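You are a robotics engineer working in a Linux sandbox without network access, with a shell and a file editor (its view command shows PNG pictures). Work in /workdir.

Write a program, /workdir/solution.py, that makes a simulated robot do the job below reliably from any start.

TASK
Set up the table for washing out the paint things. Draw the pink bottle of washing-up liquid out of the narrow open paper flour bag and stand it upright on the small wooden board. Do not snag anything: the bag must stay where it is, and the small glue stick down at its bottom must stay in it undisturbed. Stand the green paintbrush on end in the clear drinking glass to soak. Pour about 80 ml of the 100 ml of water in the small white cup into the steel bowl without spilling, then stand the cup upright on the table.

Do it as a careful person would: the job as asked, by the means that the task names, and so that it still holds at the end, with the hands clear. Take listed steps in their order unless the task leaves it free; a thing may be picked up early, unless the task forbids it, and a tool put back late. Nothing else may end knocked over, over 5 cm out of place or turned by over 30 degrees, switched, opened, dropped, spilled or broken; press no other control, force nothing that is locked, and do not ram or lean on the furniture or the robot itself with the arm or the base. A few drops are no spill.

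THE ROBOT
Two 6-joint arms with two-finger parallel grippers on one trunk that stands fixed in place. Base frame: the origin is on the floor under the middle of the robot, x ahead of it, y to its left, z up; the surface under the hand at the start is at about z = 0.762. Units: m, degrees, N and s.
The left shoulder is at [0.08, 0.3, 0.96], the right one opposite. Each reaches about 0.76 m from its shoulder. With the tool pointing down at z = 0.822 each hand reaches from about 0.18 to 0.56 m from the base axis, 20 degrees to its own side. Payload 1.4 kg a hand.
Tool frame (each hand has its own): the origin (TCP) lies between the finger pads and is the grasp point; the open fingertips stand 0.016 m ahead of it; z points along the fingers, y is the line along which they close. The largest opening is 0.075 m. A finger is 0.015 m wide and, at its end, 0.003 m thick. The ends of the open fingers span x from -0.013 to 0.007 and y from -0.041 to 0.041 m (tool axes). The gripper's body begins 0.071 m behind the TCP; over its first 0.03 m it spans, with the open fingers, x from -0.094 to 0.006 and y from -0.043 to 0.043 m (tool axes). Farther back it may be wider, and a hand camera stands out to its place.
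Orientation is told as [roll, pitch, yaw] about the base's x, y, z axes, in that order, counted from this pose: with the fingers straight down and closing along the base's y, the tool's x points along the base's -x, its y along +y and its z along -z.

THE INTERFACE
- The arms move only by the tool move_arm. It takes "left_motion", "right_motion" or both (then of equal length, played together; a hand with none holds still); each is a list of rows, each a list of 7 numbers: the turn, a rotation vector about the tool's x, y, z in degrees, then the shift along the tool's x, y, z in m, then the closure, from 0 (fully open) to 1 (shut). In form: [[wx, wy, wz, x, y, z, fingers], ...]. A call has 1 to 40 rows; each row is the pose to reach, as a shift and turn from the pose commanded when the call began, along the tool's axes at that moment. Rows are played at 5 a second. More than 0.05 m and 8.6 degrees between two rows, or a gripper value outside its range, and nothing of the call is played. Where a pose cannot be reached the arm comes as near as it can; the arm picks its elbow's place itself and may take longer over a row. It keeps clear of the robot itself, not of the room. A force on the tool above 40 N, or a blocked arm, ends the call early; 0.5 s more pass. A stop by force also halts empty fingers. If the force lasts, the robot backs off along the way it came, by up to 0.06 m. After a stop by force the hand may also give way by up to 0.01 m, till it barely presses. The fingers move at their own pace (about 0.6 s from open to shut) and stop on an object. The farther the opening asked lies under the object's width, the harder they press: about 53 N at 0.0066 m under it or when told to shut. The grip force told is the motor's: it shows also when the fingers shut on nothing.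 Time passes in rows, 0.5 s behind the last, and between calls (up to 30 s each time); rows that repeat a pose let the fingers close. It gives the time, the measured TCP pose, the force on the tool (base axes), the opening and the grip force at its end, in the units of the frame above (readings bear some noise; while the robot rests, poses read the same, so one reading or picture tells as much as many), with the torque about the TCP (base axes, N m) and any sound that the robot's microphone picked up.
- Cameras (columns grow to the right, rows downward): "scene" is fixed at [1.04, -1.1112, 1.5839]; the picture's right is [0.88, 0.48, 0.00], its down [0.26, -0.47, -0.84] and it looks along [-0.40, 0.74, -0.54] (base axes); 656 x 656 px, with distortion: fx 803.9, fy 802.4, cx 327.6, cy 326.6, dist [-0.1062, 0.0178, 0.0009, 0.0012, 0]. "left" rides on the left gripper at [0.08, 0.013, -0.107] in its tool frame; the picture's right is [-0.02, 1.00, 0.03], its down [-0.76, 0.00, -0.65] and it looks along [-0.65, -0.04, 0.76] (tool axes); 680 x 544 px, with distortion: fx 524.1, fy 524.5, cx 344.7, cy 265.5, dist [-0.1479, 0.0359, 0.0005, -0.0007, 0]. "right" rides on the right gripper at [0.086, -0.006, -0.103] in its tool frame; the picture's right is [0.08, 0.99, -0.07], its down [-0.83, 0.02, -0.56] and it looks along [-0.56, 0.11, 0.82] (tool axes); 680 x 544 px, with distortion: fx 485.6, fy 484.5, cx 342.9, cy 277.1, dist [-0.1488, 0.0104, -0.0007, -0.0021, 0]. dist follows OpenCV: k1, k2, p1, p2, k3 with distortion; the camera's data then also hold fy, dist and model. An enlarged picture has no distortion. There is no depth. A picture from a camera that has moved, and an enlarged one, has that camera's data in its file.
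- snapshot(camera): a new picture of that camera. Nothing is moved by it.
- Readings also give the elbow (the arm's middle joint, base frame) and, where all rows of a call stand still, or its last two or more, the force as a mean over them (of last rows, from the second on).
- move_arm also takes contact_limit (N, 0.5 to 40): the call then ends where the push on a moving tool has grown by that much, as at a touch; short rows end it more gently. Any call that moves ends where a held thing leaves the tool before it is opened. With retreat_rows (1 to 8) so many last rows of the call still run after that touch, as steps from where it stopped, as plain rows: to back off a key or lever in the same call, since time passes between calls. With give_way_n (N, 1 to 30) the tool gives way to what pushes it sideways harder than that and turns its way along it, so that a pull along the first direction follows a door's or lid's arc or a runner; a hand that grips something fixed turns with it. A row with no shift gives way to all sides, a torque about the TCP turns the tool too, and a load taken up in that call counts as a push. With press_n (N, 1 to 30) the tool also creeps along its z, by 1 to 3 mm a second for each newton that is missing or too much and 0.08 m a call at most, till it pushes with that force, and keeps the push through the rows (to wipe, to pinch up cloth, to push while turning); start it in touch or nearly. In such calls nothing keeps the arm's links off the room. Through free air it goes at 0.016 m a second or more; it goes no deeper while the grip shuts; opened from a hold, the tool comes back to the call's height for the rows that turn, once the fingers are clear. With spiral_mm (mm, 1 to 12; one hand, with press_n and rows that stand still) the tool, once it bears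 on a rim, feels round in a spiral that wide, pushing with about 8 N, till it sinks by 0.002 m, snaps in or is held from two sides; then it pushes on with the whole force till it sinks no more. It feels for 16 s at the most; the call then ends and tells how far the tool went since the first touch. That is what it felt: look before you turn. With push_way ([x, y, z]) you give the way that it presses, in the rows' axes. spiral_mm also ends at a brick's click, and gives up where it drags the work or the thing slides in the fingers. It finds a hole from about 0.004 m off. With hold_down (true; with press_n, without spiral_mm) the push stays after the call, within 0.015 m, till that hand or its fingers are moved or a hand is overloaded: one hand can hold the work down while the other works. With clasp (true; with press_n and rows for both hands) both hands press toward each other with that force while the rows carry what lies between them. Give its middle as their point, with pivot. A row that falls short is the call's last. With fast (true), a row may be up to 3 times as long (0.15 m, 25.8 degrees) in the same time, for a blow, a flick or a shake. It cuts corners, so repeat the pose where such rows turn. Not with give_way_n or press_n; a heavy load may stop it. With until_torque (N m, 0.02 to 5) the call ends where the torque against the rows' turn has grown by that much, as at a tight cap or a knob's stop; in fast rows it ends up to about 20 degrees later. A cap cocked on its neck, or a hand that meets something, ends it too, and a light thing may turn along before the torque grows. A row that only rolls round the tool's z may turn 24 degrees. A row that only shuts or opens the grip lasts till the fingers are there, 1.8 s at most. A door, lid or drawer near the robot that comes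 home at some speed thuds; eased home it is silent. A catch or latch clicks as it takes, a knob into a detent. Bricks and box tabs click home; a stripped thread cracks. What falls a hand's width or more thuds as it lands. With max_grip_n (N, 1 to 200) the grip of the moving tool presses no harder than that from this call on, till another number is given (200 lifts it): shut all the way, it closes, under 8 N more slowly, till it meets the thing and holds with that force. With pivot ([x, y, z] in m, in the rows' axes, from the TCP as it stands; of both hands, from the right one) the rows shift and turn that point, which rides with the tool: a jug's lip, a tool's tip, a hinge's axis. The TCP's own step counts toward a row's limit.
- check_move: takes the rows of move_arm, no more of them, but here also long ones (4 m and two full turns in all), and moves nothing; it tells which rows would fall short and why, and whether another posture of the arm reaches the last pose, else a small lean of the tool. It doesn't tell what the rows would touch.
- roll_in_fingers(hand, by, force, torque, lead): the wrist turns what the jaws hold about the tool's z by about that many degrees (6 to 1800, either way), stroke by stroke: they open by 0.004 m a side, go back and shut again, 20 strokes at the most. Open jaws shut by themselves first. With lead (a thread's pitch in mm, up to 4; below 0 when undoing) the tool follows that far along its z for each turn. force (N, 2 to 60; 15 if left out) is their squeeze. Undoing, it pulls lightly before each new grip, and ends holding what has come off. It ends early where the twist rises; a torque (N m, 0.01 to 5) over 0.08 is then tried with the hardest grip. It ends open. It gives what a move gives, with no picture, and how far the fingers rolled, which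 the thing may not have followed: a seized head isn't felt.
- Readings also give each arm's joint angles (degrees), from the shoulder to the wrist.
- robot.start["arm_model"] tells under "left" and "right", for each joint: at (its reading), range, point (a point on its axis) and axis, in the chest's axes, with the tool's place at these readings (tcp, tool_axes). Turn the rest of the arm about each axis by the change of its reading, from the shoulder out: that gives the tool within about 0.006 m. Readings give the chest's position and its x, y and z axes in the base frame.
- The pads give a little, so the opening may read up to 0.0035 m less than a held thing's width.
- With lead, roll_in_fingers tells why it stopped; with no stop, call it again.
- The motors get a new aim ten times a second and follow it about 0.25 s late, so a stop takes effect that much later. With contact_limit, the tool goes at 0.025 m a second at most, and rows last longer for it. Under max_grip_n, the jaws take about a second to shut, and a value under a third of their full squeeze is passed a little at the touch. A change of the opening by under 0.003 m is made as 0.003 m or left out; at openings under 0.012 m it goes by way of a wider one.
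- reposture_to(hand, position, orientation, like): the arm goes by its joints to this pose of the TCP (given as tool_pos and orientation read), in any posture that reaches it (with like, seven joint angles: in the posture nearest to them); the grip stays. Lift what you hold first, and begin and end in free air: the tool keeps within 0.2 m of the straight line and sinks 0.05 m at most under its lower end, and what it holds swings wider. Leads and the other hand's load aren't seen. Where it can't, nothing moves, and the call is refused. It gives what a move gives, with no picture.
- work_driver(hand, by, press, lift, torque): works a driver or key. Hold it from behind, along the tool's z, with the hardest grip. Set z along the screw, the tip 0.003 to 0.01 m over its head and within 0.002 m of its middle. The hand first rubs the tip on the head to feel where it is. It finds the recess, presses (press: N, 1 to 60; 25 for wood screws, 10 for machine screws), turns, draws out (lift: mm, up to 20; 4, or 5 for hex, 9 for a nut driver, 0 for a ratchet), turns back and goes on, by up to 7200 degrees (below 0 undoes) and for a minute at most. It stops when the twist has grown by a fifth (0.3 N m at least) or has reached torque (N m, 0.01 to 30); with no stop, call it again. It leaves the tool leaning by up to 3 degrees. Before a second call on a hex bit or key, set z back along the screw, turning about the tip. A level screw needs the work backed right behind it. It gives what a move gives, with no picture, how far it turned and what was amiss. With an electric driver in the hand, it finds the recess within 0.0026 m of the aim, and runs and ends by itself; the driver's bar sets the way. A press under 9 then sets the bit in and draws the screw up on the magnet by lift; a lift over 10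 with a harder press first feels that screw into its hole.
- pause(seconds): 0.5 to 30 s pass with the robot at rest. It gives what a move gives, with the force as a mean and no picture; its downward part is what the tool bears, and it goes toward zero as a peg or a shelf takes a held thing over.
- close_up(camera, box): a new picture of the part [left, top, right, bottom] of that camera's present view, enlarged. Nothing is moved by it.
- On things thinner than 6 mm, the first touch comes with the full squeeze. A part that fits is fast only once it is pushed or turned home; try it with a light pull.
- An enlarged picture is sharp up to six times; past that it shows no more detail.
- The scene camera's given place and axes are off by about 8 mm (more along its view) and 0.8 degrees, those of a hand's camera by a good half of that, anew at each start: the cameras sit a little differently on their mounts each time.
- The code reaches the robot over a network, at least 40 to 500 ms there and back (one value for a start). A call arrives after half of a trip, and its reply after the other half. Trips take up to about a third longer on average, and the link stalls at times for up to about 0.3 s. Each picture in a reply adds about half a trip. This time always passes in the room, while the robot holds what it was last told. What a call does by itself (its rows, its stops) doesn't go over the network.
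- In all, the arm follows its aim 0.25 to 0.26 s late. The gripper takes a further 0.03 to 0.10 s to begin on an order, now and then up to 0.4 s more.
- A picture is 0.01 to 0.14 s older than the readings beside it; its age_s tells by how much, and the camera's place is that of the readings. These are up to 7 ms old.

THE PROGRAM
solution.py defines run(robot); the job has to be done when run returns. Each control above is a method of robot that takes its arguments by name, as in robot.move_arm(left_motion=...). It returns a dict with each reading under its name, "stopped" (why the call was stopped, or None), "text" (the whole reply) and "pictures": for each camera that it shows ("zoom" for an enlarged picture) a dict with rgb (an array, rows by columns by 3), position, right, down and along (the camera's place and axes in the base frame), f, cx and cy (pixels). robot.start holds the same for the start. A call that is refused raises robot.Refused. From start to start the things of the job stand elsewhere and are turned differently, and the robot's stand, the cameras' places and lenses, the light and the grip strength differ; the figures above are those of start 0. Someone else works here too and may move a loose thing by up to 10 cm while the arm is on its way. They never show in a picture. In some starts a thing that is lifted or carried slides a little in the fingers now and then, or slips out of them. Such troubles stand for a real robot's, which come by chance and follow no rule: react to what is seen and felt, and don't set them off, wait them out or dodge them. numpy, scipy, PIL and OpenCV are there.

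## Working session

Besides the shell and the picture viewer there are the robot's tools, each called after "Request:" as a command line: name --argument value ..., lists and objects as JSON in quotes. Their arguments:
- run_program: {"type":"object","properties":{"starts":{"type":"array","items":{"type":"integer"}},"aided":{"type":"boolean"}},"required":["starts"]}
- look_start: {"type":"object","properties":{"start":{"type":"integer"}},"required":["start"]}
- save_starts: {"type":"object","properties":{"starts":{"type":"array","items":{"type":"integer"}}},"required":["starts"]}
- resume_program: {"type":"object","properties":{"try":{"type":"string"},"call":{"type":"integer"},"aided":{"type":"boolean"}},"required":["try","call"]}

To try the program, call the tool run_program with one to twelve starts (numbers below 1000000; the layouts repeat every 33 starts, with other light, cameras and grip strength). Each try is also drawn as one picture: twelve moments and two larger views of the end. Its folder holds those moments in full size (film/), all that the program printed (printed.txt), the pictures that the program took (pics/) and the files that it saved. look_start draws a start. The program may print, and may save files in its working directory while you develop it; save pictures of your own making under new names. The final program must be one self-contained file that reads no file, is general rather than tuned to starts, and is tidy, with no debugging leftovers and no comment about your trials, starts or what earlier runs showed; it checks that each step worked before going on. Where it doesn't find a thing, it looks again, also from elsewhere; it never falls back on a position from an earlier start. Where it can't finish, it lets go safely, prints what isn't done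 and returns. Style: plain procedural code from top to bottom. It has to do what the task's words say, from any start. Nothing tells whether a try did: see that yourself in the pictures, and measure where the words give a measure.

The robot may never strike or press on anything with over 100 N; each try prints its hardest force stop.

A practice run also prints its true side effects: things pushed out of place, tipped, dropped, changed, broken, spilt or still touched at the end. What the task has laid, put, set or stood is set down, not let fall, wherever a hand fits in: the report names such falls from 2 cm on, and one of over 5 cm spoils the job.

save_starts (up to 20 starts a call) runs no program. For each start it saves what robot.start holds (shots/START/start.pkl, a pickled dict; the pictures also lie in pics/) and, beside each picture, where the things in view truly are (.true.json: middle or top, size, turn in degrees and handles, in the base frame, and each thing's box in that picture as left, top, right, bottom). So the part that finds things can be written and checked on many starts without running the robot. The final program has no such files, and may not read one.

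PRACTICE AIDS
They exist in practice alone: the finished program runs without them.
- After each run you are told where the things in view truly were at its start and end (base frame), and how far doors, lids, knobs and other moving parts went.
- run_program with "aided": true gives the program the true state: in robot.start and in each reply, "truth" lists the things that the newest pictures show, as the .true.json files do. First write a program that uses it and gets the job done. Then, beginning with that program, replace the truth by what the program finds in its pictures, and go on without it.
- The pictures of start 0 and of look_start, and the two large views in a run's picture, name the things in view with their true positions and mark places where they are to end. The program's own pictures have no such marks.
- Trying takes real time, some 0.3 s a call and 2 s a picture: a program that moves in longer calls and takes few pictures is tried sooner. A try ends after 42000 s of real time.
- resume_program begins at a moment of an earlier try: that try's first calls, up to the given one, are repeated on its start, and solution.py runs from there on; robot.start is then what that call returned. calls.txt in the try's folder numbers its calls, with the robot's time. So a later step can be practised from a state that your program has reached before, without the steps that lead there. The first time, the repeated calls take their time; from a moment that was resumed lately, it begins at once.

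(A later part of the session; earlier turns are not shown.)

```bash
cd /workdir && cat src/c_know.py src/d_room.py src/e_look.py
```

```text
# ---------------------------------------------------------------- what is known

# All that isn't known exactly (the cameras' seats, the joints' offsets, the table's height, the things' sizes and
# poses) is one vector of unknowns, w["x"]. Each sighting of a thing adds equations; all are solved together.
THINGS = ("bag", "bowl", "board", "bottle", "cup", "brush", "glass")
ABOUT_TABLE_HEIGHT = 0.762
STANDING = np.array([0.05, 0.05, 0.0003, 0.002, 0.002, 0.5])
GOOD_FIT = 0.55


def add_unknowns(w, spreads):
    """Add unknowns that are expected to be zero, give or take these spreads, and return their places in the vector."""
    first = len(w["x"])
    w["x"], w["spread"] = np.r_[w["x"], np.zeros(len(spreads))], np.r_[w["spread"], spreads]
    return np.arange(first, len(w["x"]))


def new_world(robot):
    w = {"robot": robot, "dice": np.random.default_rng(1), "x": np.zeros(0), "spread": np.zeros(0), "sightings": [],
         "things": {}, "arms": {}, "headroom": 0.0,
         "lenses": {name: dict(picture, camera=name) for name, picture in robot.start["pictures"].items()}}
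    w["table_slot"] = add_unknowns(w, [0.008])
    w["scene_slot"] = add_unknowns(w, [0.009] * 3 + [0.7 * DEG] * 3)
    w["size_slots"] = {name: add_unknowns(w, [0.012]) for name in SHAPES}
    for name, side in (("left", -1.0), ("right", 1.0)):
        w["arms"][name] = {
            "name": name, "side": side, "shoulder": np.array([0.06, -0.3 * side, 0.96]),
            "closure": 0.0, "weight": 0.0, "hook": np.zeros(3), "way": np.zeros(6), "drag": np.array([-FRICTION, FRICTION]),
            "goal": np.zeros(6), "offsets": np.zeros(6),
            "joint_slot": add_unknowns(w, np.array([0.5, 0.3, 0.3, 1.8, 1.8, 2.5]) * DEG),
            "base_slot": add_unknowns(w, [0.005, 0.004, 0.003]),
            "camera_slot": add_unknowns(w, [0.0045] * 3 + [0.35 * DEG] * 3)}
    take_readings(w, robot.start)
    for name, arm in w["arms"].items():
        arm["seat"] = inverse(arm["told"]) @ told_camera(w["lenses"][name])
        fit = measure(w["lenses"][name], "fingers", inverse(arm["seat"]), 0.014, lambda points: True, tilt=0.5 * DEG)
        if fit and fit["found"] > 0.4:
            add_sighting(w, w["lenses"][name], "fingers", fit)
        arm["order"], arm["goal"] = arm["read"], arm["q"]
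    return w


def take_readings(w, reply):
    for name, arm in w["arms"].items():
        rot = Rotation.from_euler("xyz", reply[name + "_orientation"], degrees=True).as_matrix() @ turn(1, np.pi)
        arm["told"] = pose(rot, reply[name + "_tool_pos"])
        arm["read"] = np.delete(reply[name + "_joint angles"], 2) * DEG
        arm["gap"] = reply[name + "_finger_gap"]
    refresh_arms(w)


def refresh_arms(w):
    """Work out the arms' true postures from their readings."""
    for arm in w["arms"].values():
        arm["base"] = pose(turn(1, SHOULDER_LEAN), arm["shoulder"] + w["x"][arm["base_slot"]])
        arm["goal"] = arm["goal"] + w["x"][arm["joint_slot"]] - arm["offsets"]
        arm["offsets"] = w["x"][arm["joint_slot"]]
        arm["q"] = arm["read"] + arm["offsets"] + bending(arm, arm["read"], arm["way"], arm["weight"])


def table_height(w):
    return ABOUT_TABLE_HEIGHT + w["x"][w["table_slot"][0]]


def other_arm(w, arm):
    return w["arms"]["left" if arm["name"] == "right" else "right"]


def tool_pose(w, arm, x):
    change = x - w["x"]
    return shifted(tool_at(arm, arm["q"] + change[..., arm["joint_slot"]]), change[..., arm["base_slot"]])


def camera_seat(w, arm):
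    return nudged(arm["seat"], w["x"][arm["camera_slot"]])


def camera_pose(w, picture, x):
    """Where the camera truly was for a picture that has just been taken."""
    if picture["camera"] == "scene":
        return nudged(told_camera(picture), x[..., w["scene_slot"]])
    arm = w["arms"][picture["camera"]]
    return tool_pose(w, arm, x) @ nudged(inverse(arm["told"]) @ told_camera(picture), x[..., arm["camera_slot"]])


def thing_pose(w, name, x=None):
    x, thing = w["x"] if x is None else x, w["things"][name]
    if thing["holder"]:
        return tool_pose(w, w["arms"][thing["holder"]], x) @ nudged(np.eye(4), x[..., thing["slot"]]) @ thing["pose"]
    return shifted(nudged(thing["pose"], x[..., thing["slot"]]), (ABOUT_TABLE_HEIGHT + x[..., w["table_slot"]]) * UP)


def resting_height(w, name, at):
    """How far over the table a thing's frame lies when it rests at this place."""
    floor = 0.0
    for under, half, height in (("bag", BAG_HALF, BAG_FLOOR), ("board", BOARD_HALF, 2 * BOARD_HALF[2])):
        if name == "bottle" and under in w["things"]:
            floor = np.where((abs(carried(inverse(thing_pose(w, under)), at)) < half)[..., :2].all(-1), height, floor)
    return floor + (BRUSH_RADIUS if name == "brush" else 0.0) + 0 * at[..., 2]


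def note_standing(w, name, frame, spreads=STANDING):
    """From now on the thing rests about here."""
    at = xyz(frame[0, 3], frame[1, 3], resting_height(w, name, frame[None, :3, 3])[0])
    w["things"][name] = {"pose": pose(turn(2, heading(frame[:3, 0])), at), "slot": add_unknowns(w, spreads), "holder": None}


def note_held(w, arm, name, held, spreads):
    """From now on the thing rides with the tool, about at this pose in its frame."""
    w["things"][name] = {"pose": held, "slot": add_unknowns(w, spreads), "holder": arm["name"]}


def load_of(w, arm):
    """The name of what a hand holds and its pose in the tool's frame; None for an empty hand."""
    for name, thing in w["things"].items():
        if thing["holder"] == arm["name"]:
            return name, nudged(np.eye(4), w["x"][thing["slot"]]) @ thing["pose"]
    return None


def solve(w):
    """Find the unknowns that fit all sightings best; those that disagree with the rest count little."""
    for _ in range(3):
        matrix, pull = np.diag(w["spread"] ** -2.0), np.zeros(len(w["x"]))
        for seen in w["sightings"]:
            matrix[np.ix_(seen["slots"], seen["slots"])] += seen["trust"] * seen["rows"].T @ seen["rows"]
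            pull[seen["slots"]] += seen["trust"] * seen["rows"].T @ seen["values"]
        w["x"], w["certainty"] = np.linalg.solve(matrix, pull), matrix
        w["misfit"] = ((w["x"] / w["spread"]) ** 2).sum()
        for seen in w["sightings"]:
            misfit = ((seen["rows"] @ w["x"][seen["slots"]] - seen["values"]) ** 2).sum()
            seen["trust"] = 1 / (1 + misfit / 12)
            w["misfit"] += 12 * np.log1p(misfit / 12)
    refresh_arms(w)


def expected_view(w, picture, name, x):
    """The pose that a thing's middle should be measured at in a picture's axes. One that is larger seems nearer."""
    frame = tool_pose(w, w["arms"][picture["camera"]], x) if name == "fingers" else thing_pose(w, name, x)
    view = inverse(camera_pose(w, picture, x)) @ frame @ pose(at=SHAPES[name][1])
    return shifted(view, -view[..., :3, 3] * x[..., w["size_slots"][name]])


def view_and_slopes(w, picture, name):
    """The expected view, and how it changes with each unknown."""
    view = expected_view(w, picture, name, w["x"])
    return view, difference(view, expected_view(w, picture, name, w["x"] + 1e-5 * np.eye(len(w["x"])))).T / 1e-5


def doubt(w, picture, name):
    """How far from its expected place a thing may well show in a picture."""
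    solve(w)
    rows = view_and_slopes(w, picture, name)[1][:3]
    return np.sqrt(np.linalg.eigvalsh(rows @ np.linalg.solve(w["certainty"], rows.T))[-1])


def add_sighting(w, picture, name, fit):
    """Take a measured pose into what is known, unless it doesn't go with the rest."""
    measured = fit["pose"] @ pose(at=SHAPES[name][1])
    blur = {"bag": 0.003, "bowl": 0.001}.get(name, 0.0005) + (picture["camera"] != "scene") * 0.0015 * length(measured[:3, 3])
    noise = np.linalg.inv(4 * fit["information"] + 1e-3 * np.eye(6)) + np.diag(np.repeat([blur, DEG], 3) ** 2)
    whiten = np.linalg.inv(np.linalg.cholesky((noise + noise.T) / 2))
    solve(w)
    earlier, misfit = w["sightings"], w["misfit"]
    for _ in range(2):
        expected, rows = view_and_slopes(w, picture, name)
        rows = whiten @ rows
        slots = np.flatnonzero(abs(rows).max(0) > 1e-3)
        values = whiten @ difference(expected, measured) + rows @ w["x"]
        w["sightings"] = earlier + [{"slots": slots, "rows": rows[:, slots], "values": values, "trust": 1.0}]
        solve(w)
    fit["misfit"] = w["misfit"] - misfit  #DBG
    if w["misfit"] < misfit + 16:
        return True
    w["sightings"] = earlier
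    solve(w)
    return False


# ---------------------------------------------------------------- what may be run into, and what hides things

PLATFORM = (pose(at=[0.04, 0, 0.845]), np.array([0.118, 0.452, 0.028]))
MAST = (pose(at=[-0.03, 0, 0.87]), 0.035, 1.0)
BOWL_WALL = np.array([[0.0, 0.0], [0.05, 0.0], [0.09, 0.04], [BOWL_TOP, BOWL_HEIGHT]])

# Balls (x, y, z, radius) that cover the upper arm, the forearm and the wrist, by the number of the link's frame.
LINK_BALLS = {
    1: [[0, 0, 0.09, 0.036], [0, 0, 0.15, 0.036], [0, 0, 0.21, 0.036]],
    2: [[-0.02, 0, 0.01, 0.06], [-0.04, 0, 0.07, 0.04], [-0.03, 0, 0.12, 0.036], [-0.015, 0, 0.18, 0.036]],
    3: [[0, -0.015, 0, 0.04], [0, 0.015, 0, 0.04], [-0.04, 0, 0.035, 0.034], [-0.07, 0, 0.074, 0.04]]}


def hand_balls(w, arm, gap):
    """Balls that cover the gripper and its camera, in the tool's frame."""
    finger = [[0.005, 0.001, 0.014, 0.002], [-0.009, 0.001, 0.014, 0.002], [0.004, 0.002, 0.0, 0.003],
              [0.003, 0.003, -0.014, 0.004], [-0.024, 0.003, -0.012, 0.004], [0.001, 0.006, -0.03, 0.007],
              [-0.036, 0.006, -0.034, 0.007], [-0.001, 0.009, -0.046, 0.01], [-0.001, 0.009, -0.063, 0.011],
              [-0.03, 0.008, -0.058, 0.013], [-0.058, 0.008, -0.058, 0.012], [-0.086, 0.007, -0.063, 0.01]]
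    balls = [[x, s * (gap / 2 + y), z, r] for x, y, z, r in finger for s in (-1, 1)]
    balls += [[x, y, -0.074, 0.014] for x in (-0.005, -0.044, -0.082) for y in (-0.032, 0, 0.032)]
    balls += [[-0.044, 0, z, 0.034] for z in (-0.105, -0.135, -0.165)] + [[-0.08, 0, -0.098, 0.02]]
    camera = carried(camera_seat(w, arm), [[0, 0, -0.016]])[0]
    balls += [[*(camera + t * ([-0.015, 0, -0.13] - camera)), 0.009] for t in (0.3, 0.55, 0.8)]
    return np.array(balls + [[*camera, 0.019]])


def thing_balls(name):
    """Balls that cover a thing which is carried, in its own frame."""
    if name == "brush":
        return np.array([[x, 0, 0, 0.008] for x in np.linspace(-0.094, 0.094, 11)])
    if name == "bottle":
        return np.array([[x, 0, z, 0.027] for x in (-0.014, 0.014) for z in (0.025, 0.06, 0.1, 0.14)])
    return np.array([[(r - 0.003) * np.cos(a), (r - 0.003) * np.sin(a), z, 0.004] for a in np.arange(10) * np.pi / 5
                     for r, z in ((CUP_FOOT, 0.003), (0.032, CUP_HEIGHT / 2), (CUP_TOP, CUP_HEIGHT - 0.003))])


def arm_balls(w, arm, q, load=None, gap=None):
    """Middles and radii of the balls that cover an arm and its load, for one posture or a stack of them."""
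    frames = arm_frames(arm, q)
    parts = [(frames[k], np.array(balls)) for k, balls in LINK_BALLS.items()]
    parts.append((frames[-1], hand_balls(w, arm, gap or arm["gap"])))
    if load:
        parts.append((frames[-1] @ load[1], thing_balls(load[0])))
    return (np.concatenate([carried(frame, balls[:, :3]) for frame, balls in parts], -2),
            np.concatenate([balls[:, 3] for _, balls in parts]))


def line_distance(points, a, b):
    along = np.clip(((points - a) * (b - a)).sum(-1) / ((b - a) ** 2).sum(-1), 0, 1)
    return length(points - a - along[..., None] * (b - a))


def box_distance(points, frame, half):
    over = abs((points - frame[:3, 3]) @ frame[:3, :3]) - half
    return length(np.maximum(over, 0)) + np.minimum(over.max(-1), 0)


def drum_distance(points, frame, radius, height):
    local = (points - frame[:3, 3]) @ frame[:3, :3]
    out, up = length(local[..., :2]) - radius, abs(local[..., 2] - height / 2) - height / 2
    return np.hypot(np.maximum(out, 0), np.maximum(up, 0)) + np.minimum(np.maximum(out, up), 0)


def thing_distance(points, name, frame):
    if name == "bowl":
        local = points - frame[:3, 3]
        flat = np.stack([length(local[..., :2]), local[..., 2]], -1)
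        return np.min([line_distance(flat, a, b) for a, b in zip(BOWL_WALL, BOWL_WALL[1:])], 0)
    if name == "bottle":
        return np.minimum(drum_distance(points, frame, 0.038, 0.16), drum_distance(points, frame, 0.016, BOTTLE_HEIGHT))
    if name in ("cup", "glass"):
        return drum_distance(points, frame, *((CUP_TOP, CUP_HEIGHT) if name == "cup" else (GLASS_TOP, GLASS_HEIGHT)))
    if name == "brush":
        return box_distance(points, frame, [BRUSH_HALF, 0.008, 0.008])
    half = BOARD_HALF if name == "board" else BAG_HALF
    return box_distance(points, shifted(frame, UP * half[2]), half)


def elbow_room(w, places, name):
    """How far places on the table are from all the other things, seen from above."""
    gaps = [box_distance(xyz(places[:, 0], places[:, 1], PLATFORM[0][2, 3]), *PLATFORM)]
    for other, thing in w["things"].items():
        if other != name and not thing["holder"]:
            frame = thing_pose(w, other)
            level = xyz(places[:, 0], places[:, 1], frame[2, 3] + 0.005)
            gaps.append(length(level - frame[:3, 3]) - BOWL_TOP if other == "bowl" else thing_distance(level, other, frame))
    return np.min(gaps, 0)


def room_distance(w, points, skip=()):
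    """Distance from points to the nearest thing on the table or fixed part of the robot."""
    gaps = [box_distance(points, *PLATFORM), drum_distance(points, *MAST)]
    gaps += [thing_distance(points, name, thing_pose(w, name)) for name, thing in w["things"].items()
             if name not in skip and not thing["holder"]]
    return np.min(gaps, 0)


def clearance(w, arm, q, skip=(), load=None, gap=None):
    """Free room around an arm and its load (name, pose in the tool). The table's level is well known, so it counts less."""
    points, radii = arm_balls(w, arm, q, load, gap)
    free = np.minimum(room_distance(w, points, skip), points[..., 2] - table_height(w) - w["headroom"] + 0.014)
    other = other_arm(w, arm)
    frames = arm_frames(other, other["q"])
    corners = [frame[:3, 3] for frame in frames[1:5] + [frames[-1], frames[-1] @ other["seat"]]]
    for a, b in zip(corners, corners[1:]):
        free = np.minimum(free, line_distance(points, a, b) - 0.09)
    elbow = arm_frames(arm, q)[2][..., None, :3, 3]
    own = line_distance(points, arm["shoulder"] - 0.05 * UP, elbow) - 0.055
    free = np.where(np.arange(len(radii)) < len(LINK_BALLS[1] + LINK_BALLS[2]), free, np.minimum(free, own))
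    return np.where(joint_room(arm, q) > -3 * DEG, (free - radii).min(-1), -1.0)


def behind_gripper(eye, points, gap):
    """Whether the fingers or the gripper's body hide points from the hand's own camera; all in the tool's frame."""
    reach = np.minimum(np.linspace(0.04, 0.18, 22), length(points - eye)[..., None])
    x, y, z = np.moveaxis(eye + unit(points - eye)[..., None, :] * reach[..., None], -1, 0)
    back, out = 0.019 - z, abs(y) - gap / 2
    finger = (back > 0) & (x > -0.012 - 0.7 * back) & (out > -0.003) & (out < 0.006 + 0.27 * back)
    return ((x < 0.01) & (x > -0.1) & (finger | ((back > 0.076) & (abs(y) < 0.053)))).any(-1)


def in_the_open(w, camera, eye, points, name):
    """Whether nothing known, the camera's own arm aside, stands between an eye and points of the named thing."""
    reach = np.minimum(0.022 * 1.13 ** np.arange(30), length(eye - points)[..., None])
    rays = points[..., None, :] + unit(eye - points)[..., None, :] * reach[..., None]
    slim = [name, "glass", "brush", "board"] + ["bottle"] * (name == "bag")
    free = room_distance(w, rays, slim).min(-1) > (-0.006 if name == "bottle" else 0.004)
    for arm in w["arms"].values():
        if arm["name"] != camera:
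            load = load_of(w, arm)
            middles, radii = arm_balls(w, arm, arm["q"], load if load and load[0] not in slim else None)
            free &= (line_distance(middles, points[..., None, :], eye[..., None, :]) > radii).all(-1)
    return free


# ---------------------------------------------------------------- looking

def camera_now(w, camera):
    if camera == "scene":
        return camera_pose(w, w["lenses"]["scene"], w["x"])
    arm = w["arms"][camera]
    return tool_at(arm, arm["q"]) @ camera_seat(w, arm)


def visible(w, camera, points, name):
    """Whether a camera, where it now is, has a free line of sight to points of a thing."""
    free = in_the_open(w, camera, camera_now(w, camera)[:3, 3], points, name)
    if camera != "scene":
        arm = w["arms"][camera]
        free &= ~behind_gripper(camera_seat(w, arm)[:3, 3], carried(inverse(tool_at(arm, arm["q"])), points), arm["gap"])
    return free


def share_in_sight(w, camera, name):
    frame, eye = thing_pose(w, name), camera_now(w, camera)
    points = carried(frame, edge_points(name, (inverse(frame) @ eye)[:3, 3])[0])
    return (in_picture(w["lenses"][camera], carried(inverse(eye), points)) & visible(w, camera, points, name)).mean()


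def take_picture(w, camera, middle=None, radius=0.0):
    """A new picture; given a ball, one that is enlarged to it."""
    lens, box = w["lenses"][camera], None
    if middle is not None:
        centre = carried(inverse(camera_now(w, camera)), [middle])[0]
        size = np.array(lens["rgb"].shape[1::-1])
        half = max(radius * lens["f"] * length(centre) / max(centre[2], 0.01) ** 2, 45)
        if half < 0.36 * size.min():
            at = np.clip(pixels(lens, centre), half, size - 1 - half)
            box = [int(v) for v in np.r_[at - half, at + half]]
    reply = w["robot"].close_up(camera=camera, box=box) if box else w["robot"].snapshot(camera=camera)
    log_pic(w, camera, reply)  #DBG
    return dict(reply["pictures"]["zoom" if box else camera], camera=camera)


def picture_of(w, camera, name, frame, slack):
    return take_picture(w, camera, carried(frame, [SHAPES[name][1]])[0], 1.2 * SHAPES[name][2] + slack)


def fit_in(w, picture, name, frame, slack, tilt=3 * DEG):
    """Measure a thing near a pose in the room; None unless it is clearly there."""
    eye = camera_pose(w, picture, w["x"])
    fit = measure(picture, name, inverse(eye) @ frame, slack,
                  lambda points: visible(w, picture["camera"], carried(eye, points), name), tilt)
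    log_fit(w, picture, name, fit)  #DBG
    return fit if fit and fit["found"] > GOOD_FIT else None


def sight(w, picture, name):
    """Measure a thing where it is believed to be. True if it is there."""
    slack = min(0.008 + 3 * doubt(w, picture, name), 0.1)
    fit = fit_in(w, picture, name, thing_pose(w, name), slack, (8 if w["things"][name]["holder"] else 3) * DEG)
    return fit is not None and add_sighting(w, picture, name, fit)


def sight_all(w, camera):
    """Take one picture and measure all that should be in it. Gives the names of the things that are there."""
    picture = take_picture(w, camera)
    return [name for name in ("bowl", "board", "cup", "bottle", "glass", "brush")
            if name in w["things"] and share_in_sight(w, camera, name) > 0.55 and sight(w, picture, name)]


def likely_places(w, picture, name, around=None):
    """Try a resting thing's outline all over the table, or around a point, and give the poses where it fits best."""
    _, middle, radius = SHAPES[name]
    eye = camera_pose(w, picture, w["x"])
    step = 0.004 if radius < 0.1 else 0.009
    x, y = np.meshgrid(np.arange(-0.05, 1.0, step), np.arange(-1.05, 1.05, step))
    places = xyz(x.ravel(), y.ravel(), table_height(w))
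    keep = length(abs(places[:, :2]) - [0.06, 0.3]) < 0.9 if around is None else length((places - around)[:, :2]) < 0.16
    places = places[keep]
    places = places[elbow_room(w, places, name) > {"bottle": -1, "brush": -0.03}.get(name, 0.018)]
    places[:, 2] += resting_height(w, name, places)
    centres = carried(inverse(eye), places + middle[2] * UP)
    keep = in_picture(picture, centres)
    places, centres = places[keep], centres[keep]
    if len(places) == 0:
        return []
    scale = picture["f"] / np.median(centres[:, 2])
    rgb = picture["rgb"].astype(np.float32)
    yaws = heading(eye[:3, 3] - places)[None]
    if name in ("bag", "board", "brush"):
        colour, size = {"bag": (LIGHT, 0.025), "board": (WOOD, 0.025), "brush": (GREEN, 0.004)}[name]
        tint = cv2.GaussianBlur(rgb @ colour, (0, 0), size * scale) - cv2.GaussianBlur(rgb @ colour, (0, 0), 2.5 * size * scale)
        places = places[np.argsort(-sample(tint, pixels(picture, centres)))[:1200 if name == "brush" else 5000]]
        yaws = np.arange(0, 2 * np.pi if name == "brush" else np.pi, 10 * step + 0.03)[:, None] + np.zeros(len(places))
    frames = pose(turn(2, yaws), places).reshape(-1, 4, 4)
    scores = outline_scores(picture, name, inverse(eye) @ frames, slopes(rgb, max(0.45 * step * scale, 0.6)))
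    order = np.argsort(-scores)[:600]
    frames = frames[order[visible(w, picture["camera"], frames[order, :3, 3] + UP * max(middle[2], 0.06), name)]]
    best = []
    while len(frames) and len(best) < 4:
        best.append(frames[0])
        frames = frames[length(frames[:, :3, 3] - frames[0, :3, 3]) > 0.6 * radius]
    return best


def outline_scores(picture, name, frames, gradients):
    """How well a thing's outline fits at each of many poses in the camera's axes; the poor ones are dropped early."""
    eyes = inverse(frames)[:, :3, 3]
    sectors = np.round(heading(eyes) / 0.5) + 20 * np.round(unit(eyes)[:, 2] / 0.25)
    groups = [np.flatnonzero(sectors == sector) for sector in np.unique(sectors)]
    models = [edge_points(name, eyes[group].mean(0)).astype(np.float32) for group in groups]
    scores, frames = np.ones(len(frames)), frames.astype(np.float32)
    for every, count in ((9, len(frames)), (3, 15000), (1, 3000)):
        least = np.sort(scores)[-min(count, len(scores))]
        scores[scores < least] = -1
        for group, model in zip(groups, models):
            group = group[scores[group] >= least]
            if len(group):
                at, normal = outline_in(picture, frames[group], model[:, ::every])
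                scores[group] = edge_strength(gradients, at, normal, model[3, ::every], 5 if name == "glass" else 15).mean(1)
    return scores


def bristles_first(w, picture, frame):
    """The brush's pose or the same handle the other way round, whichever has the pale bristles at its end."""
    both = np.array([frame, frame @ pose(turn(2, np.pi), [-0.051, 0, 0])])
    spots = xyz(np.linspace(0.056, 0.096, 14), np.array([0, -0.018, 0.018])[:, None], 0).reshape(-1, 3)
    at = pixels(picture, carried(inverse(camera_pose(w, picture, w["x"])) @ both, spots))
    on, left, right = sample(picture["rgb"].astype(np.float32), at).reshape(2, 3, -1, 3).swapaxes(0, 1)
    return both[np.minimum(length(on - left), length(on - right)).mean(1).argmax()]


def search(w, picture, name, around=None):
    """Look for a thing in a picture and make sure of it in an enlarged one. True if it was found."""
    for frame in likely_places(w, picture, name, around):
        near = picture_of(w, picture["camera"], name, frame, 0.05)
        frame = bristles_first(w, near, frame) if name == "brush" else frame
        fit = fit_in(w, near, name, frame, 0.012)
        if fit is not None:
            before = dict(w["things"])
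            note_standing(w, name, frame)
            if add_sighting(w, near, name, fit):
                return True
            w["things"] = before
    return False
```

```bash
cd /workdir && cat src/f_move.py src/g_find.py src/h_plan.py
```

```text
# ---------------------------------------------------------------- moving

PARKED = np.array([0, -25, 100, 60, 90, 0]) * DEG


def tool_of(arm):
    return tool_at(arm, arm["q"])


def send(w, arm, orders, **options):
    """Play joint orders, one to a row. Raises RuntimeError if the arm is stopped on the way."""
    fine = [arm["order"]]
    for order in orders:
        step = difference(tool_at(arm, fine[-1]), tool_at(arm, order))
        parts = int(max(length(step[:3]) / 0.045, length(step[3:]) / (8 * DEG))) + 1
        fine.extend(np.linspace(fine[-1], order, parts + 1)[1:])
    for first in range(1, len(fine), 40):
        part = np.array(fine[first:first + 40])
        steps = inverse(tool_at(arm, arm["order"])) @ tool_at(arm, part)
        rows = np.c_[to_vector(steps[:, :3, :3]) / DEG, steps[:, :3, 3], np.full(len(part), arm["closure"])]
        reply = w["robot"].move_arm(**{arm["name"] + "_motion": rows.tolist()}, **options)
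        take_readings(w, reply)
        arm["order"] = part[-1]
        log_move(w, arm, reply, len(part))  #DBG
        if reply["stopped"] or "out of reach" in reply["text"]:
            arm["order"], arm["goal"] = arm["read"], arm["q"]
            raise RuntimeError(f"the {arm['name']} arm was stopped ({reply['stopped'] or 'out of reach'})")


def orders_for(arm, path, ways, weights):
    """What the motors must be told so that the soft arm truly takes these postures under its load."""
    sag = np.asarray(weights)[..., None] * levers(arm, path, arm["hook"]) / STIFFNESS
    drag = np.where(ways > 0, arm["drag"][1], np.where(ways < 0, arm["drag"][0], 0))
    return np.clip(path - arm["offsets"] - bending(arm, path, ways, weights) - sag + drag, JOINT_LOW - DEG, JOINT_HIGH + DEG)


def follow(w, arm, path, pace=1.0, weight=None):
    """Move along a path of postures, easing in and out. With weight, the load borne changes to that on the way."""
    path = np.vstack([arm["goal"], path])
    tools = tool_at(arm, path)
    steps = difference(tools[:-1], tools[1:])
    cost = np.max([length(steps[:, :3]) / 0.04, length(steps[:, 3:]) / (7 * DEG),
                   abs(np.diff(path, axis=0)).max(1) / (10 * DEG)], 0) / pace
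    run = np.r_[0, np.cumsum(cost + 1e-6)]
    weights = [arm["weight"], arm["weight"] if weight is None else weight]
    calls = int(run[-1] / 34) + 1
    for call in range(calls):
        rows = int(max(min(1.5 * run[-1] / calls, run[-1] / calls + 4), 2 * np.ptp(weights))) + 1
        speed = np.minimum(np.minimum(np.arange(rows) + 1, rows - np.arange(rows)), 5)
        at = (call + np.r_[0, np.cumsum(speed), speed.sum()] / speed.sum()) * run[-1] / calls
        postures = np.array([np.interp(at, run, column) for column in path.T]).T
        ways = []
        for change in np.diff(postures, axis=0):
            arm["way"] = np.where((abs(change) > 1e-5) & (np.ptp(postures, axis=0) > 0.15 * DEG), np.sign(change), arm["way"])
            ways.append(arm["way"])
        borne = np.interp(at[1:], run[[0, -1]], weights)
        arm["goal"], arm["weight"] = postures[-1], borne[-1]
        send(w, arm, orders_for(arm, postures[1:], np.array(ways), borne))


def settle(w, arm, within=0.0015, tries=3):
    """Work off what friction has left between the arm and its goal, and learn that friction."""
    for _ in range(tries):
        off = difference(tool_of(arm), tool_at(arm, arm["goal"]))
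        if length(off[:3]) < within and length(off[3:]) < within / 0.1:
            return
        short = np.clip(arm["goal"] - arm["q"], -1.5 * DEG, 1.5 * DEG)
        for k in np.flatnonzero(abs(short) > 0.09 * DEG):
            arm["drag"][int(arm["way"][k] > 0), k] += short[k]
            arm["way"][k] = np.sign(short[k])
        arm["drag"] = np.clip(arm["drag"], -3 * FRICTION, 3 * FRICTION)
        send(w, arm, [orders_for(arm, arm["goal"], arm["way"], arm["weight"])] * 2)


def go_straight(w, arm, tools, pace=1.0, weight=None):
    """Move the tool on straight lines to one pose, or through several."""
    corners = np.concatenate([tool_at(arm, arm["goal"])[None], tools.reshape(-1, 4, 4)])
    share = np.linspace(0.1, 1, 10)[:, None]
    path = joints_for(arm, nudged(corners[:-1, None], share * difference(corners[:-1], corners[1:])[:, None])).reshape(-1, 6)
    if joint_room(arm, path).min() < -3 * DEG:
        raise RuntimeError(f"a pose is beyond the {arm['name']} arm's reach")
    follow(w, arm, path, pace, weight)


def levelled(arm, path, held):
    """The postures, with the tool turned about its own point so that what it holds is upright."""
    tools = tool_at(arm, path)
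    axis = (tools @ held)[..., :3, 2]
    fix = unit(np.cross(axis, UP)) * np.arccos(np.clip(axis[..., 2:], -1, 1))
    return joints_for(arm, pose(from_vector(fix) @ tools[..., :3, :3], tools[..., :3, 3]))


def find_route(w, arm, goal):
    """A path of postures that keeps clear of everything and keeps a bottle or cup upright; None if there is none."""
    start, load, t = arm["goal"], load_of(w, arm), np.linspace(0, 1, 31)[:, None]
    ends = np.minimum(clearance(w, arm, np.array([start, goal]), load=load), 0.04)
    wanted = np.minimum(0.04, np.minimum(ends[0] + 0.15 * t[:, 0], ends[1] + 0.15 * (1 - t[:, 0])))[1:-1] - 0.002
    best = (np.inf, None)
    for spread, count in ((0.0, 1), (0.4, 40), (0.8, 50), (1.0, 50), (1.7, 80), (0.6, 150), (1.2, 150)):
        bends = spread * DEG * (w["dice"].normal(size=(2, count, 1, 6)) * [15, 20, 25, 25, 20, 20] - [0, 20, 10, 0, 0, 0])
        paths = start + t * (goal - start) + 3 * t * (1 - t) * ((1 - t) * bends[0] + t * bends[1])
        paths[:, 1:-1] = np.clip(paths[:, 1:-1], JOINT_LOW + arm["offsets"], JOINT_HIGH + arm["offsets"])
        if load and load[0] != "brush":
            paths[:, 1:-1] = levelled(arm, paths[:, 1:-1], load[1])
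        room = clearance(w, arm, paths[:, 1:-1], load=load)
        jumps = abs(np.diff(paths, axis=1)).max(-1)
        lacking = np.maximum(wanted - room, 0).max(1)
        safe = (room > np.minimum(wanted - 0.004, 0.012)).all(1) & (jumps.max(1) < 25 * DEG)
        cost = np.where(safe, jumps.sum(1) + 100 * lacking, np.inf)
        if cost.min() < best[0]:
            best = (cost.min(), paths[cost.argmin()])
            if lacking[cost.argmin()] < 0.004:
                break
    return best[1]


def travel(w, arm, goal, pace=1.0):
    if abs(goal - arm["goal"]).max() > 0.2 * DEG:
        path = find_route(w, arm, goal)
        if path is None:
            raise RuntimeError(f"there is no clear way for the {arm['name']} arm")
        follow(w, arm, path[1:], pace)


def park(w, arm):
    if abs(PARKED - arm["goal"]).max() > 8 * DEG and not load_of(w, arm):
        travel(w, arm, PARKED)


def set_fingers(w, arm, gap, force=200):
    arm["closure"] = float(np.clip(1 - gap / WIDEST_GAP, 0, 1))
    send(w, arm, [arm["order"]] * 2, max_grip_n=force)


# ---------------------------------------------------------------- finding the things

def aim_camera(w, arm, name, point, like=PARKED, distance=None):
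    """Bring a hand's camera to a free view of a point, in a posture near the one given. False if there is none."""
    q = like + w["dice"].normal(size=(30000, 6)) * [40, 20, 25, 35, 25, 15] * DEG
    q = q[joint_room(arm, q) > 3 * DEG]
    eyes = tool_at(arm, q) @ camera_seat(w, arm)
    seen = carried(inverse(eyes), [point])[:, 0]
    aside = length(unit(seen) - unit(np.array([0, -0.22, 1.0])))
    cost = length((q - like) * [0.5, 1.5, 1, 0.5, 0.5, 0.5]) + 2 * aside
    cost += 4 * np.maximum(0.5 - unit(eyes[:, :3, 3] - point)[:, 2], 0) + (5 * abs(length(seen) - distance) if distance else 0)
    best = np.argsort(np.where(aside < 0.2, cost, np.inf))[:min((aside < 0.2).sum(), 150)]
    if len(best) == 0:
        return False
    around = point + 0.6 * SHAPES[name][2] * arc(1.0, 0)[:-1:8]
    hidden = np.array([1 - in_the_open(w, arm["name"], eye, around, name).mean() for eye in eyes[best, :3, 3]])
    usable = (hidden < 0.4) & (clearance(w, arm, q[best], load=load_of(w, arm)) > 0.04)
    if usable.any():
        travel(w, arm, q[best[np.where(usable, cost[best] + 3 * hidden, np.inf).argmin()]])
    return usable.any()


def free_arms(w, point):
    """The arms that hold nothing, the one nearest to a point first."""
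    return sorted((arm for arm in w["arms"].values() if not load_of(w, arm)), key=lambda arm: length(point - arm["shoulder"]))


def middle_of(w, name):
    return carried(thing_pose(w, name), [SHAPES[name][1]])[0]


def search_missing(w, camera):
    picture = take_picture(w, camera)
    for name in THINGS:
        if name not in w["things"]:
            in_bag = name == "bottle" and "bag" in w["things"] and search(w, picture, name, middle_of(w, "bag"))
            if not in_bag:
                search(w, picture, name)


def survey(w):
    """Find the things that aren't known: with the scene camera, then with the hands' cameras from well above."""
    w["headroom"] = 0.2
    search_missing(w, "scene")
    for arm in w["arms"].values():
        marks = [name for name in ("bowl", "board", "cup", "bottle") if name in w["things"]]
        for name in sorted(marks, key=lambda name: length(middle_of(w, name) - arm["shoulder"]))[:2]:
            if not load_of(w, arm) and aim_camera(w, arm, name, middle_of(w, name), distance=0.5):
                sight_all(w, arm["name"])
    x, y = np.meshgrid(np.arange(0.1, 0.9, 0.05), np.arange(-0.9, 0.9, 0.05))
    spots = xyz(x.ravel(), y.ravel(), table_height(w) + 0.03)
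    room = elbow_room(w, spots, None)
    chance = (room > 0.03) * np.where(visible(w, "scene", spots, None), 1.0, 5.0)
    if w["things"]:
        chance *= np.exp(-(length(spots - np.mean([middle_of(w, name) for name in w["things"]], 0)) / 0.35) ** 2)
    for _ in range(12):
        missing = [name for name in THINGS if name not in w["things"]]
        if not missing:
            break
        spot = spots[(np.exp(-(length(spots - spots[:, None]) / 0.1) ** 2) @ chance * (room > 0.03)).argmax()]
        arm = free_arms(w, spot)[0]
        chance[length(spots - spot) < 0.1] *= 0.3
        if aim_camera(w, arm, missing[0], spot, distance=0.5):
            sight_all(w, arm["name"])
            search_missing(w, arm["name"])
            shown = in_picture(w["lenses"][arm["name"]], carried(inverse(camera_now(w, arm["name"])), spots), 60)
            chance[shown & visible(w, arm["name"], spots, None)] *= 0.2
    w["headroom"] = 0.0


def look_at(w, camera, name):
    """Measure a resting thing anew, and search nearby if it isn't where it was. None if the camera can't see that place."""
    if share_in_sight(w, camera, name) < 0.6:
        return None
    if sight(w, picture_of(w, camera, name, thing_pose(w, name), 0.035), name):
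        return True
    return search(w, take_picture(w, camera, middle_of(w, name), 0.14 + SHAPES[name][2]), name, middle_of(w, name))


def locate(w, name, busy=None):
    """Make sure where a thing now is, with whichever camera can see it; the busy arm stays as it is."""
    if name not in w["things"]:
        raise RuntimeError(f"the {name} was not found")
    answers = []
    for camera in ([busy["name"]] if busy else []) + ["scene"]:
        answers.append(look_at(w, camera, name))
        if answers[-1]:
            return
    for arm in free_arms(w, middle_of(w, name)):
        if arm is not busy and (share_in_sight(w, arm["name"], name) > 0.85 or aim_camera(w, arm, name, middle_of(w, name))):
            answers.append(look_at(w, arm["name"], name))
            if answers[-1]:
                return
    if False in answers:
        del w["things"][name]
        raise RuntimeError(f"the {name} is no longer where it was")


# ---------------------------------------------------------------- choosing how to do things

# A way to do something follows from a row of numbers between 0 and 1, its knobs; the best row is bred from random ones.
# A way is made of legs: the tool poses that an arm passes, what it carries there and what it is meant to come close to.
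GRIP_WIDTH = {"bottle": 2 * COLLAR_RADIUS, "brush": 2 * BRUSH_RADIUS, "cup": 0.065}
OPENING = {"bottle": WIDEST_GAP, "brush": 0.04, "cup": WIDEST_GAP}
FULL_TILT = 76 * DEG
UNFIT = 50.0


def between(knobs, low, high):
    return low + (high - low) * next(knobs)


def leg(arm, tools, near=(), load=None, gap=WIDEST_GAP):
    return {"arm": arm, "tools": np.stack(tools, 1), "near": near, "load": load, "gap": GRIP_WIDTH[load[0]] if load else gap}


def backed_off(tools, by):
    return shifted(tools, -by * tools[..., :3, 2] + 0.2 * by * UP)


def facing(arm, knobs, frames, held):
    """The poses of a held thing, turned about the vertical so that the hand points more or less away from its shoulder."""
    wanted = heading(frames[..., :3, 3] - arm["shoulder"]) + between(knobs, -130, 130) * DEG
    return pose(turn(2, wanted - heading((frames @ inverse(held))[..., :3, 2])) @ frames[..., :3, :3], frames[..., :3, 3])


def taking_legs(arm, knobs, name, frames):
    """Ways to take a resting thing: their legs, their costs, and the thing's poses in the tool."""
    at = frames[..., :3, 3]
    aside = between(knobs, -100, 100) * DEG
    azimuth = heading(at - arm["shoulder"]) + aside
    if name == "bottle":
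        pitch, rise = between(knobs, 3, 40) * DEG, 2 * BAG_HALF[2] + 0.02
        swivel = np.maximum(between(knobs, -15, 30), 0) * DEG
        grip = pose(pointing(azimuth, pitch), at + COLLAR_HEIGHT * UP)
        lifted = shifted(grip, rise * UP) @ pose(turn(1, -swivel))
        cost = 2 * abs(aside) + abs(pitch - 15 * DEG) + 6 * swivel
    elif name == "cup":
        pitch, height, rise = between(knobs, 22, 70) * DEG, between(knobs, 0.04, 0.056), 0.04
        grip = pose(pointing(azimuth, pitch), at + height[:, None] * UP)
        lifted = shifted(grip, rise * UP)
        cost = 0.3 * abs(aside) + abs(pitch - 35 * DEG) + 30 * abs(height - 0.044)
    else:
        tilt, roll = between(knobs, -35, 35) * DEG, between(knobs, -25, 25) * DEG
        along, rise = between(knobs, -0.075, -0.03), 0.05
        axes = turn(0, roll) @ turn(2, np.pi * (aside > 0)) @ turn(1, tilt) @ turn(0, np.pi)
        tips = carried(pose(axes), [[x, y, 0.016] for x in (0.006, -0.01) for y in (-0.008, 0.008)])[..., 2].min(1)
        grip = frames @ pose(axes, xyz(along, 0, -BRUSH_RADIUS - tips))
        lifted = shifted(grip, rise * UP)
        cost = abs(tilt) + 4 * abs(roll) + 15 * abs(along + 0.045)
    held = inverse(lifted) @ shifted(frames, rise * UP)
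    legs = [leg(arm, [backed_off(grip, 0.075), grip], [name], gap=OPENING[name]), leg(arm, [lifted], [name], (name, held))]
    return legs, cost, held


def setting_legs(arm, name, held, frames, near=()):
    """The legs to set a held thing down at these poses."""
    down = frames @ inverse(held)
    return [leg(arm, [shifted(down, 0.04 * UP), down], [name, *near], (name, held)),
            leg(arm, [down, backed_off(down, 0.07)], [name], gap=OPENING[name])]


def board_legs(w, arm, knobs, held):
    off = xyz(between(knobs, -0.01, 0.01), between(knobs, -0.035, 0.035), 2 * BOARD_HALF[2])
    frames = facing(arm, knobs, thing_pose(w, "board") @ pose(at=off), held)
    return setting_legs(arm, "bottle", held, frames, ["board"]), 20 * length(off[:, :2] * [2, 1])


def glass_legs(w, arm, knobs, held):
    """The brush goes straight down into the glass, bristles first, and is then leaned toward the rim, away from the hand."""
    tip = thing_pose(w, "glass")[:3, 3] + GLASS_FLOOR * UP
    upright = facing(arm, knobs, pose(turn(1, np.pi / 2), tip), held)[:, :3, :3]
    from_tip = pose(at=[-BRUSH_HALF, 0, 0]) @ inverse(held)
    down = pose(upright, tip + 0.004 * UP) @ from_tip
    lean, aside = between(knobs, 3, 14) * DEG, between(knobs, -np.pi, np.pi)
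    toward = heading(down[:, :3, 2]) + aside
    leaning = pose(turn(2, toward) @ turn(1, lean) @ turn(2, -toward) @ upright, tip) @ from_tip
    legs = [leg(arm, [shifted(down, 0.11 * UP)], ["brush"], ("brush", held)),
            leg(arm, [down, leaning], ["brush"], gap=GRIP_WIDTH["brush"]),
            leg(arm, [leaning, backed_off(leaning, 0.09)], ["brush"])]
    return legs, 4 * (14 * DEG - lean) + 0.2 * abs(aside)


def pouring_legs(w, arm, knobs, held):
    """The cup turns about a lip that lies ahead of the fingers, so that no water runs over them, and sinks as it tilts."""
    bowl = thing_pose(w, "bowl")[:3, 3]
    aside = between(knobs, -52, 52) * DEG
    off = xyz(between(knobs, -0.065, 0.065), between(knobs, -0.05, 0.05), 0) @ turn(2, -heading(bowl - arm["shoulder"]))
    low = between(knobs, 0.06, 0.14)
    high = low + between(knobs, 0.0, 0.08)
    lip = held @ pose(turn(2, heading(inverse(held)[..., :3, 2]) + aside)) @ pose(at=[CUP_TOP, 0, CUP_HEIGHT])
    level = facing(arm, knobs, pose(at=bowl + off), lip)
    tools = [shifted(level, (high + share * (low - high))[:, None] * UP) @ pose(turn(1, share * FULL_TILT)) @ inverse(lip)
             for share in np.linspace(0, 1, 5)]
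    cost = (length(off) / 0.04) ** 2 + 8 * (high + low) + 2 * np.maximum(abs(aside) - 35 * DEG, 0)
    return [leg(arm, tools, ["cup"], ("cup", held))], cost


def using_legs(w, arm, knobs, name, held):
    return {"bottle": board_legs, "brush": glass_legs, "cup": pouring_legs}[name](w, arm, knobs, held)


def free_places(w, knobs, name, near):
    """Resting poses between a point and the other things, where there is sure to be table, and what each costs."""
    corners = np.array([thing_pose(w, other)[:3, 3] for other in w["things"] if other != name])
    shares = np.stack([next(knobs) ** 6 + 1e-9 for _ in corners], 1)
    places = near + next(knobs)[:, None] * (shares @ corners / shares.sum(1, keepdims=True) - near)
    places[:, 2] = table_height(w) + resting_height(w, name, places)
    cost = 3 * length((places - near)[:, :2]) + 30 * np.maximum(0.065 - elbow_room(w, places, name), 0)
    return pose(turn(2, between(knobs, -np.pi, np.pi)), places), cost


def rated(w, legs, cost):
    """Add to each way's cost for cramped postures, long moves and little room. It is over UNFIT where a way won't do."""
    postures = [joints_for(part["arm"], part["tools"]) for part in legs]
    rooms = np.concatenate([joint_room(part["arm"], q) for part, q in zip(legs, postures)], 1)
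    whole = np.concatenate(postures, 1)
    moves = abs(np.diff(whole, axis=1)).max(2).sum(1) + abs(whole[:, 0] - legs[0]["arm"]["goal"]).max(1)
    cost = cost + 0.2 * moves + 0.3 * abs(whole[..., 4] - np.pi / 2).max(1) ** 2 + 3 * np.maximum(12 * DEG - rooms, 0).sum(1)
    total = cost + UNFIT * np.where(rooms.min(1) > 0.5 * DEG, 2, 3)
    some = np.argsort(total)[:len(total) // 8]
    some = some[total[some] < 3 * UNFIT]
    if len(some):
        free = []
        for part, q in zip(legs, postures):
            load = part["load"] and (part["load"][0], np.broadcast_to(part["load"][1], (len(q), 4, 4))[some, None])
            free.append(clearance(w, part["arm"], q[some], part["near"], load, part["gap"]).min(1))
        total[some] = cost[some] + 100 * np.maximum(0.02 - np.array(free), 0).sum(0) + UNFIT * (np.min(free, 0) < 0.005)
    return total


def best_way(w, make):
    """Breed the cheapest way. make(knobs) gives the legs and costs of as many ways as there are rows of knobs."""
    dice = w["dice"]
    rows, parents, costs = dice.random((5000, 28)), np.zeros((0, 28)), np.zeros(0)
    for generation in range(20):
        parents, costs = np.vstack([parents, rows]), np.r_[costs, rated(w, *make(iter(rows.T)))]
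        best = np.argsort(costs)[:max(150 // (generation + 1), 12)]
        parents, costs = parents[best], costs[best]
        if generation >= 8 and costs[-1] - costs[0] < 0.1:
            break
        changes = dice.normal(size=(800, 28)) * (dice.random((800, 28)) < 0.4) * 0.3 * 0.04 ** dice.random((800, 1))
        rows = np.clip(dice.choice(parents, 800) + changes, 0, 1)
    legs = make(iter(parents[:1].T))[0]
    return {"arm": legs[0]["arm"], "cost": costs[0], "tools": [part["tools"][0] for part in legs]}


def plan_taking(w, name):
    """The best way to take a thing and use it; or, where there is none, to move it first to where there is one."""
    def direct(arm, knobs, frames):
        legs, cost, held = taking_legs(arm, knobs, name, frames)
        more, more_cost = using_legs(w, arm, knobs, name, held)
        return legs + more, cost + more_cost

    def relayed(first, second, knobs):
        legs, cost, held = taking_legs(first, knobs, name, here)
        there, place_cost = free_places(w, knobs, name, here[:3, 3])
        more, more_cost = direct(second, knobs, there)
        there = there if name == "brush" else facing(first, knobs, there, held)
        return legs + setting_legs(first, name, held, there) + more, cost + place_cost + 2 * more_cost

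    here = thing_pose(w, name)
    arms = [arm for arm in w["arms"].values() if length((here[:3, 3] - arm["shoulder"])[:2]) < 0.8]
    plans = [dict(best_way(w, lambda knobs: direct(arm, knobs, here)), relay=False) for arm in arms]
    if all(plan["cost"] > UNFIT for plan in plans):
        plans = [dict(best_way(w, lambda knobs: relayed(first, second, knobs)), relay=True)
                 for first in arms for second in w["arms"].values()]
    if all(plan["cost"] > UNFIT for plan in plans):
        raise RuntimeError(f"no way was found to take and use the {name}")
    return min(plans, key=lambda plan: plan["cost"])


def plan_using(w, arm):
    """The best way to use what a hand holds, as it now sits in the fingers."""
    plan = best_way(w, lambda knobs: using_legs(w, arm, knobs, *load_of(w, arm)))
    if plan["cost"] > UNFIT:
        raise RuntimeError(f"the {load_of(w, arm)[0]} can't be brought to its place in this grip")
    return plan["tools"]


def plan_setting(w, arm, near):
    """The best way to set what a hand holds on the table near a point."""
    def make(knobs):
        frames, cost = free_places(w, knobs, name, near)
        return setting_legs(arm, name, held, frames if name == "brush" else facing(arm, knobs, frames, held)), 5 * cost

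    name, held = load_of(w, arm)
    plan = best_way(w, make)
    if plan["cost"] > UNFIT:
        raise RuntimeError(f"there is no place to set the {name} down")
    return plan["tools"]
```

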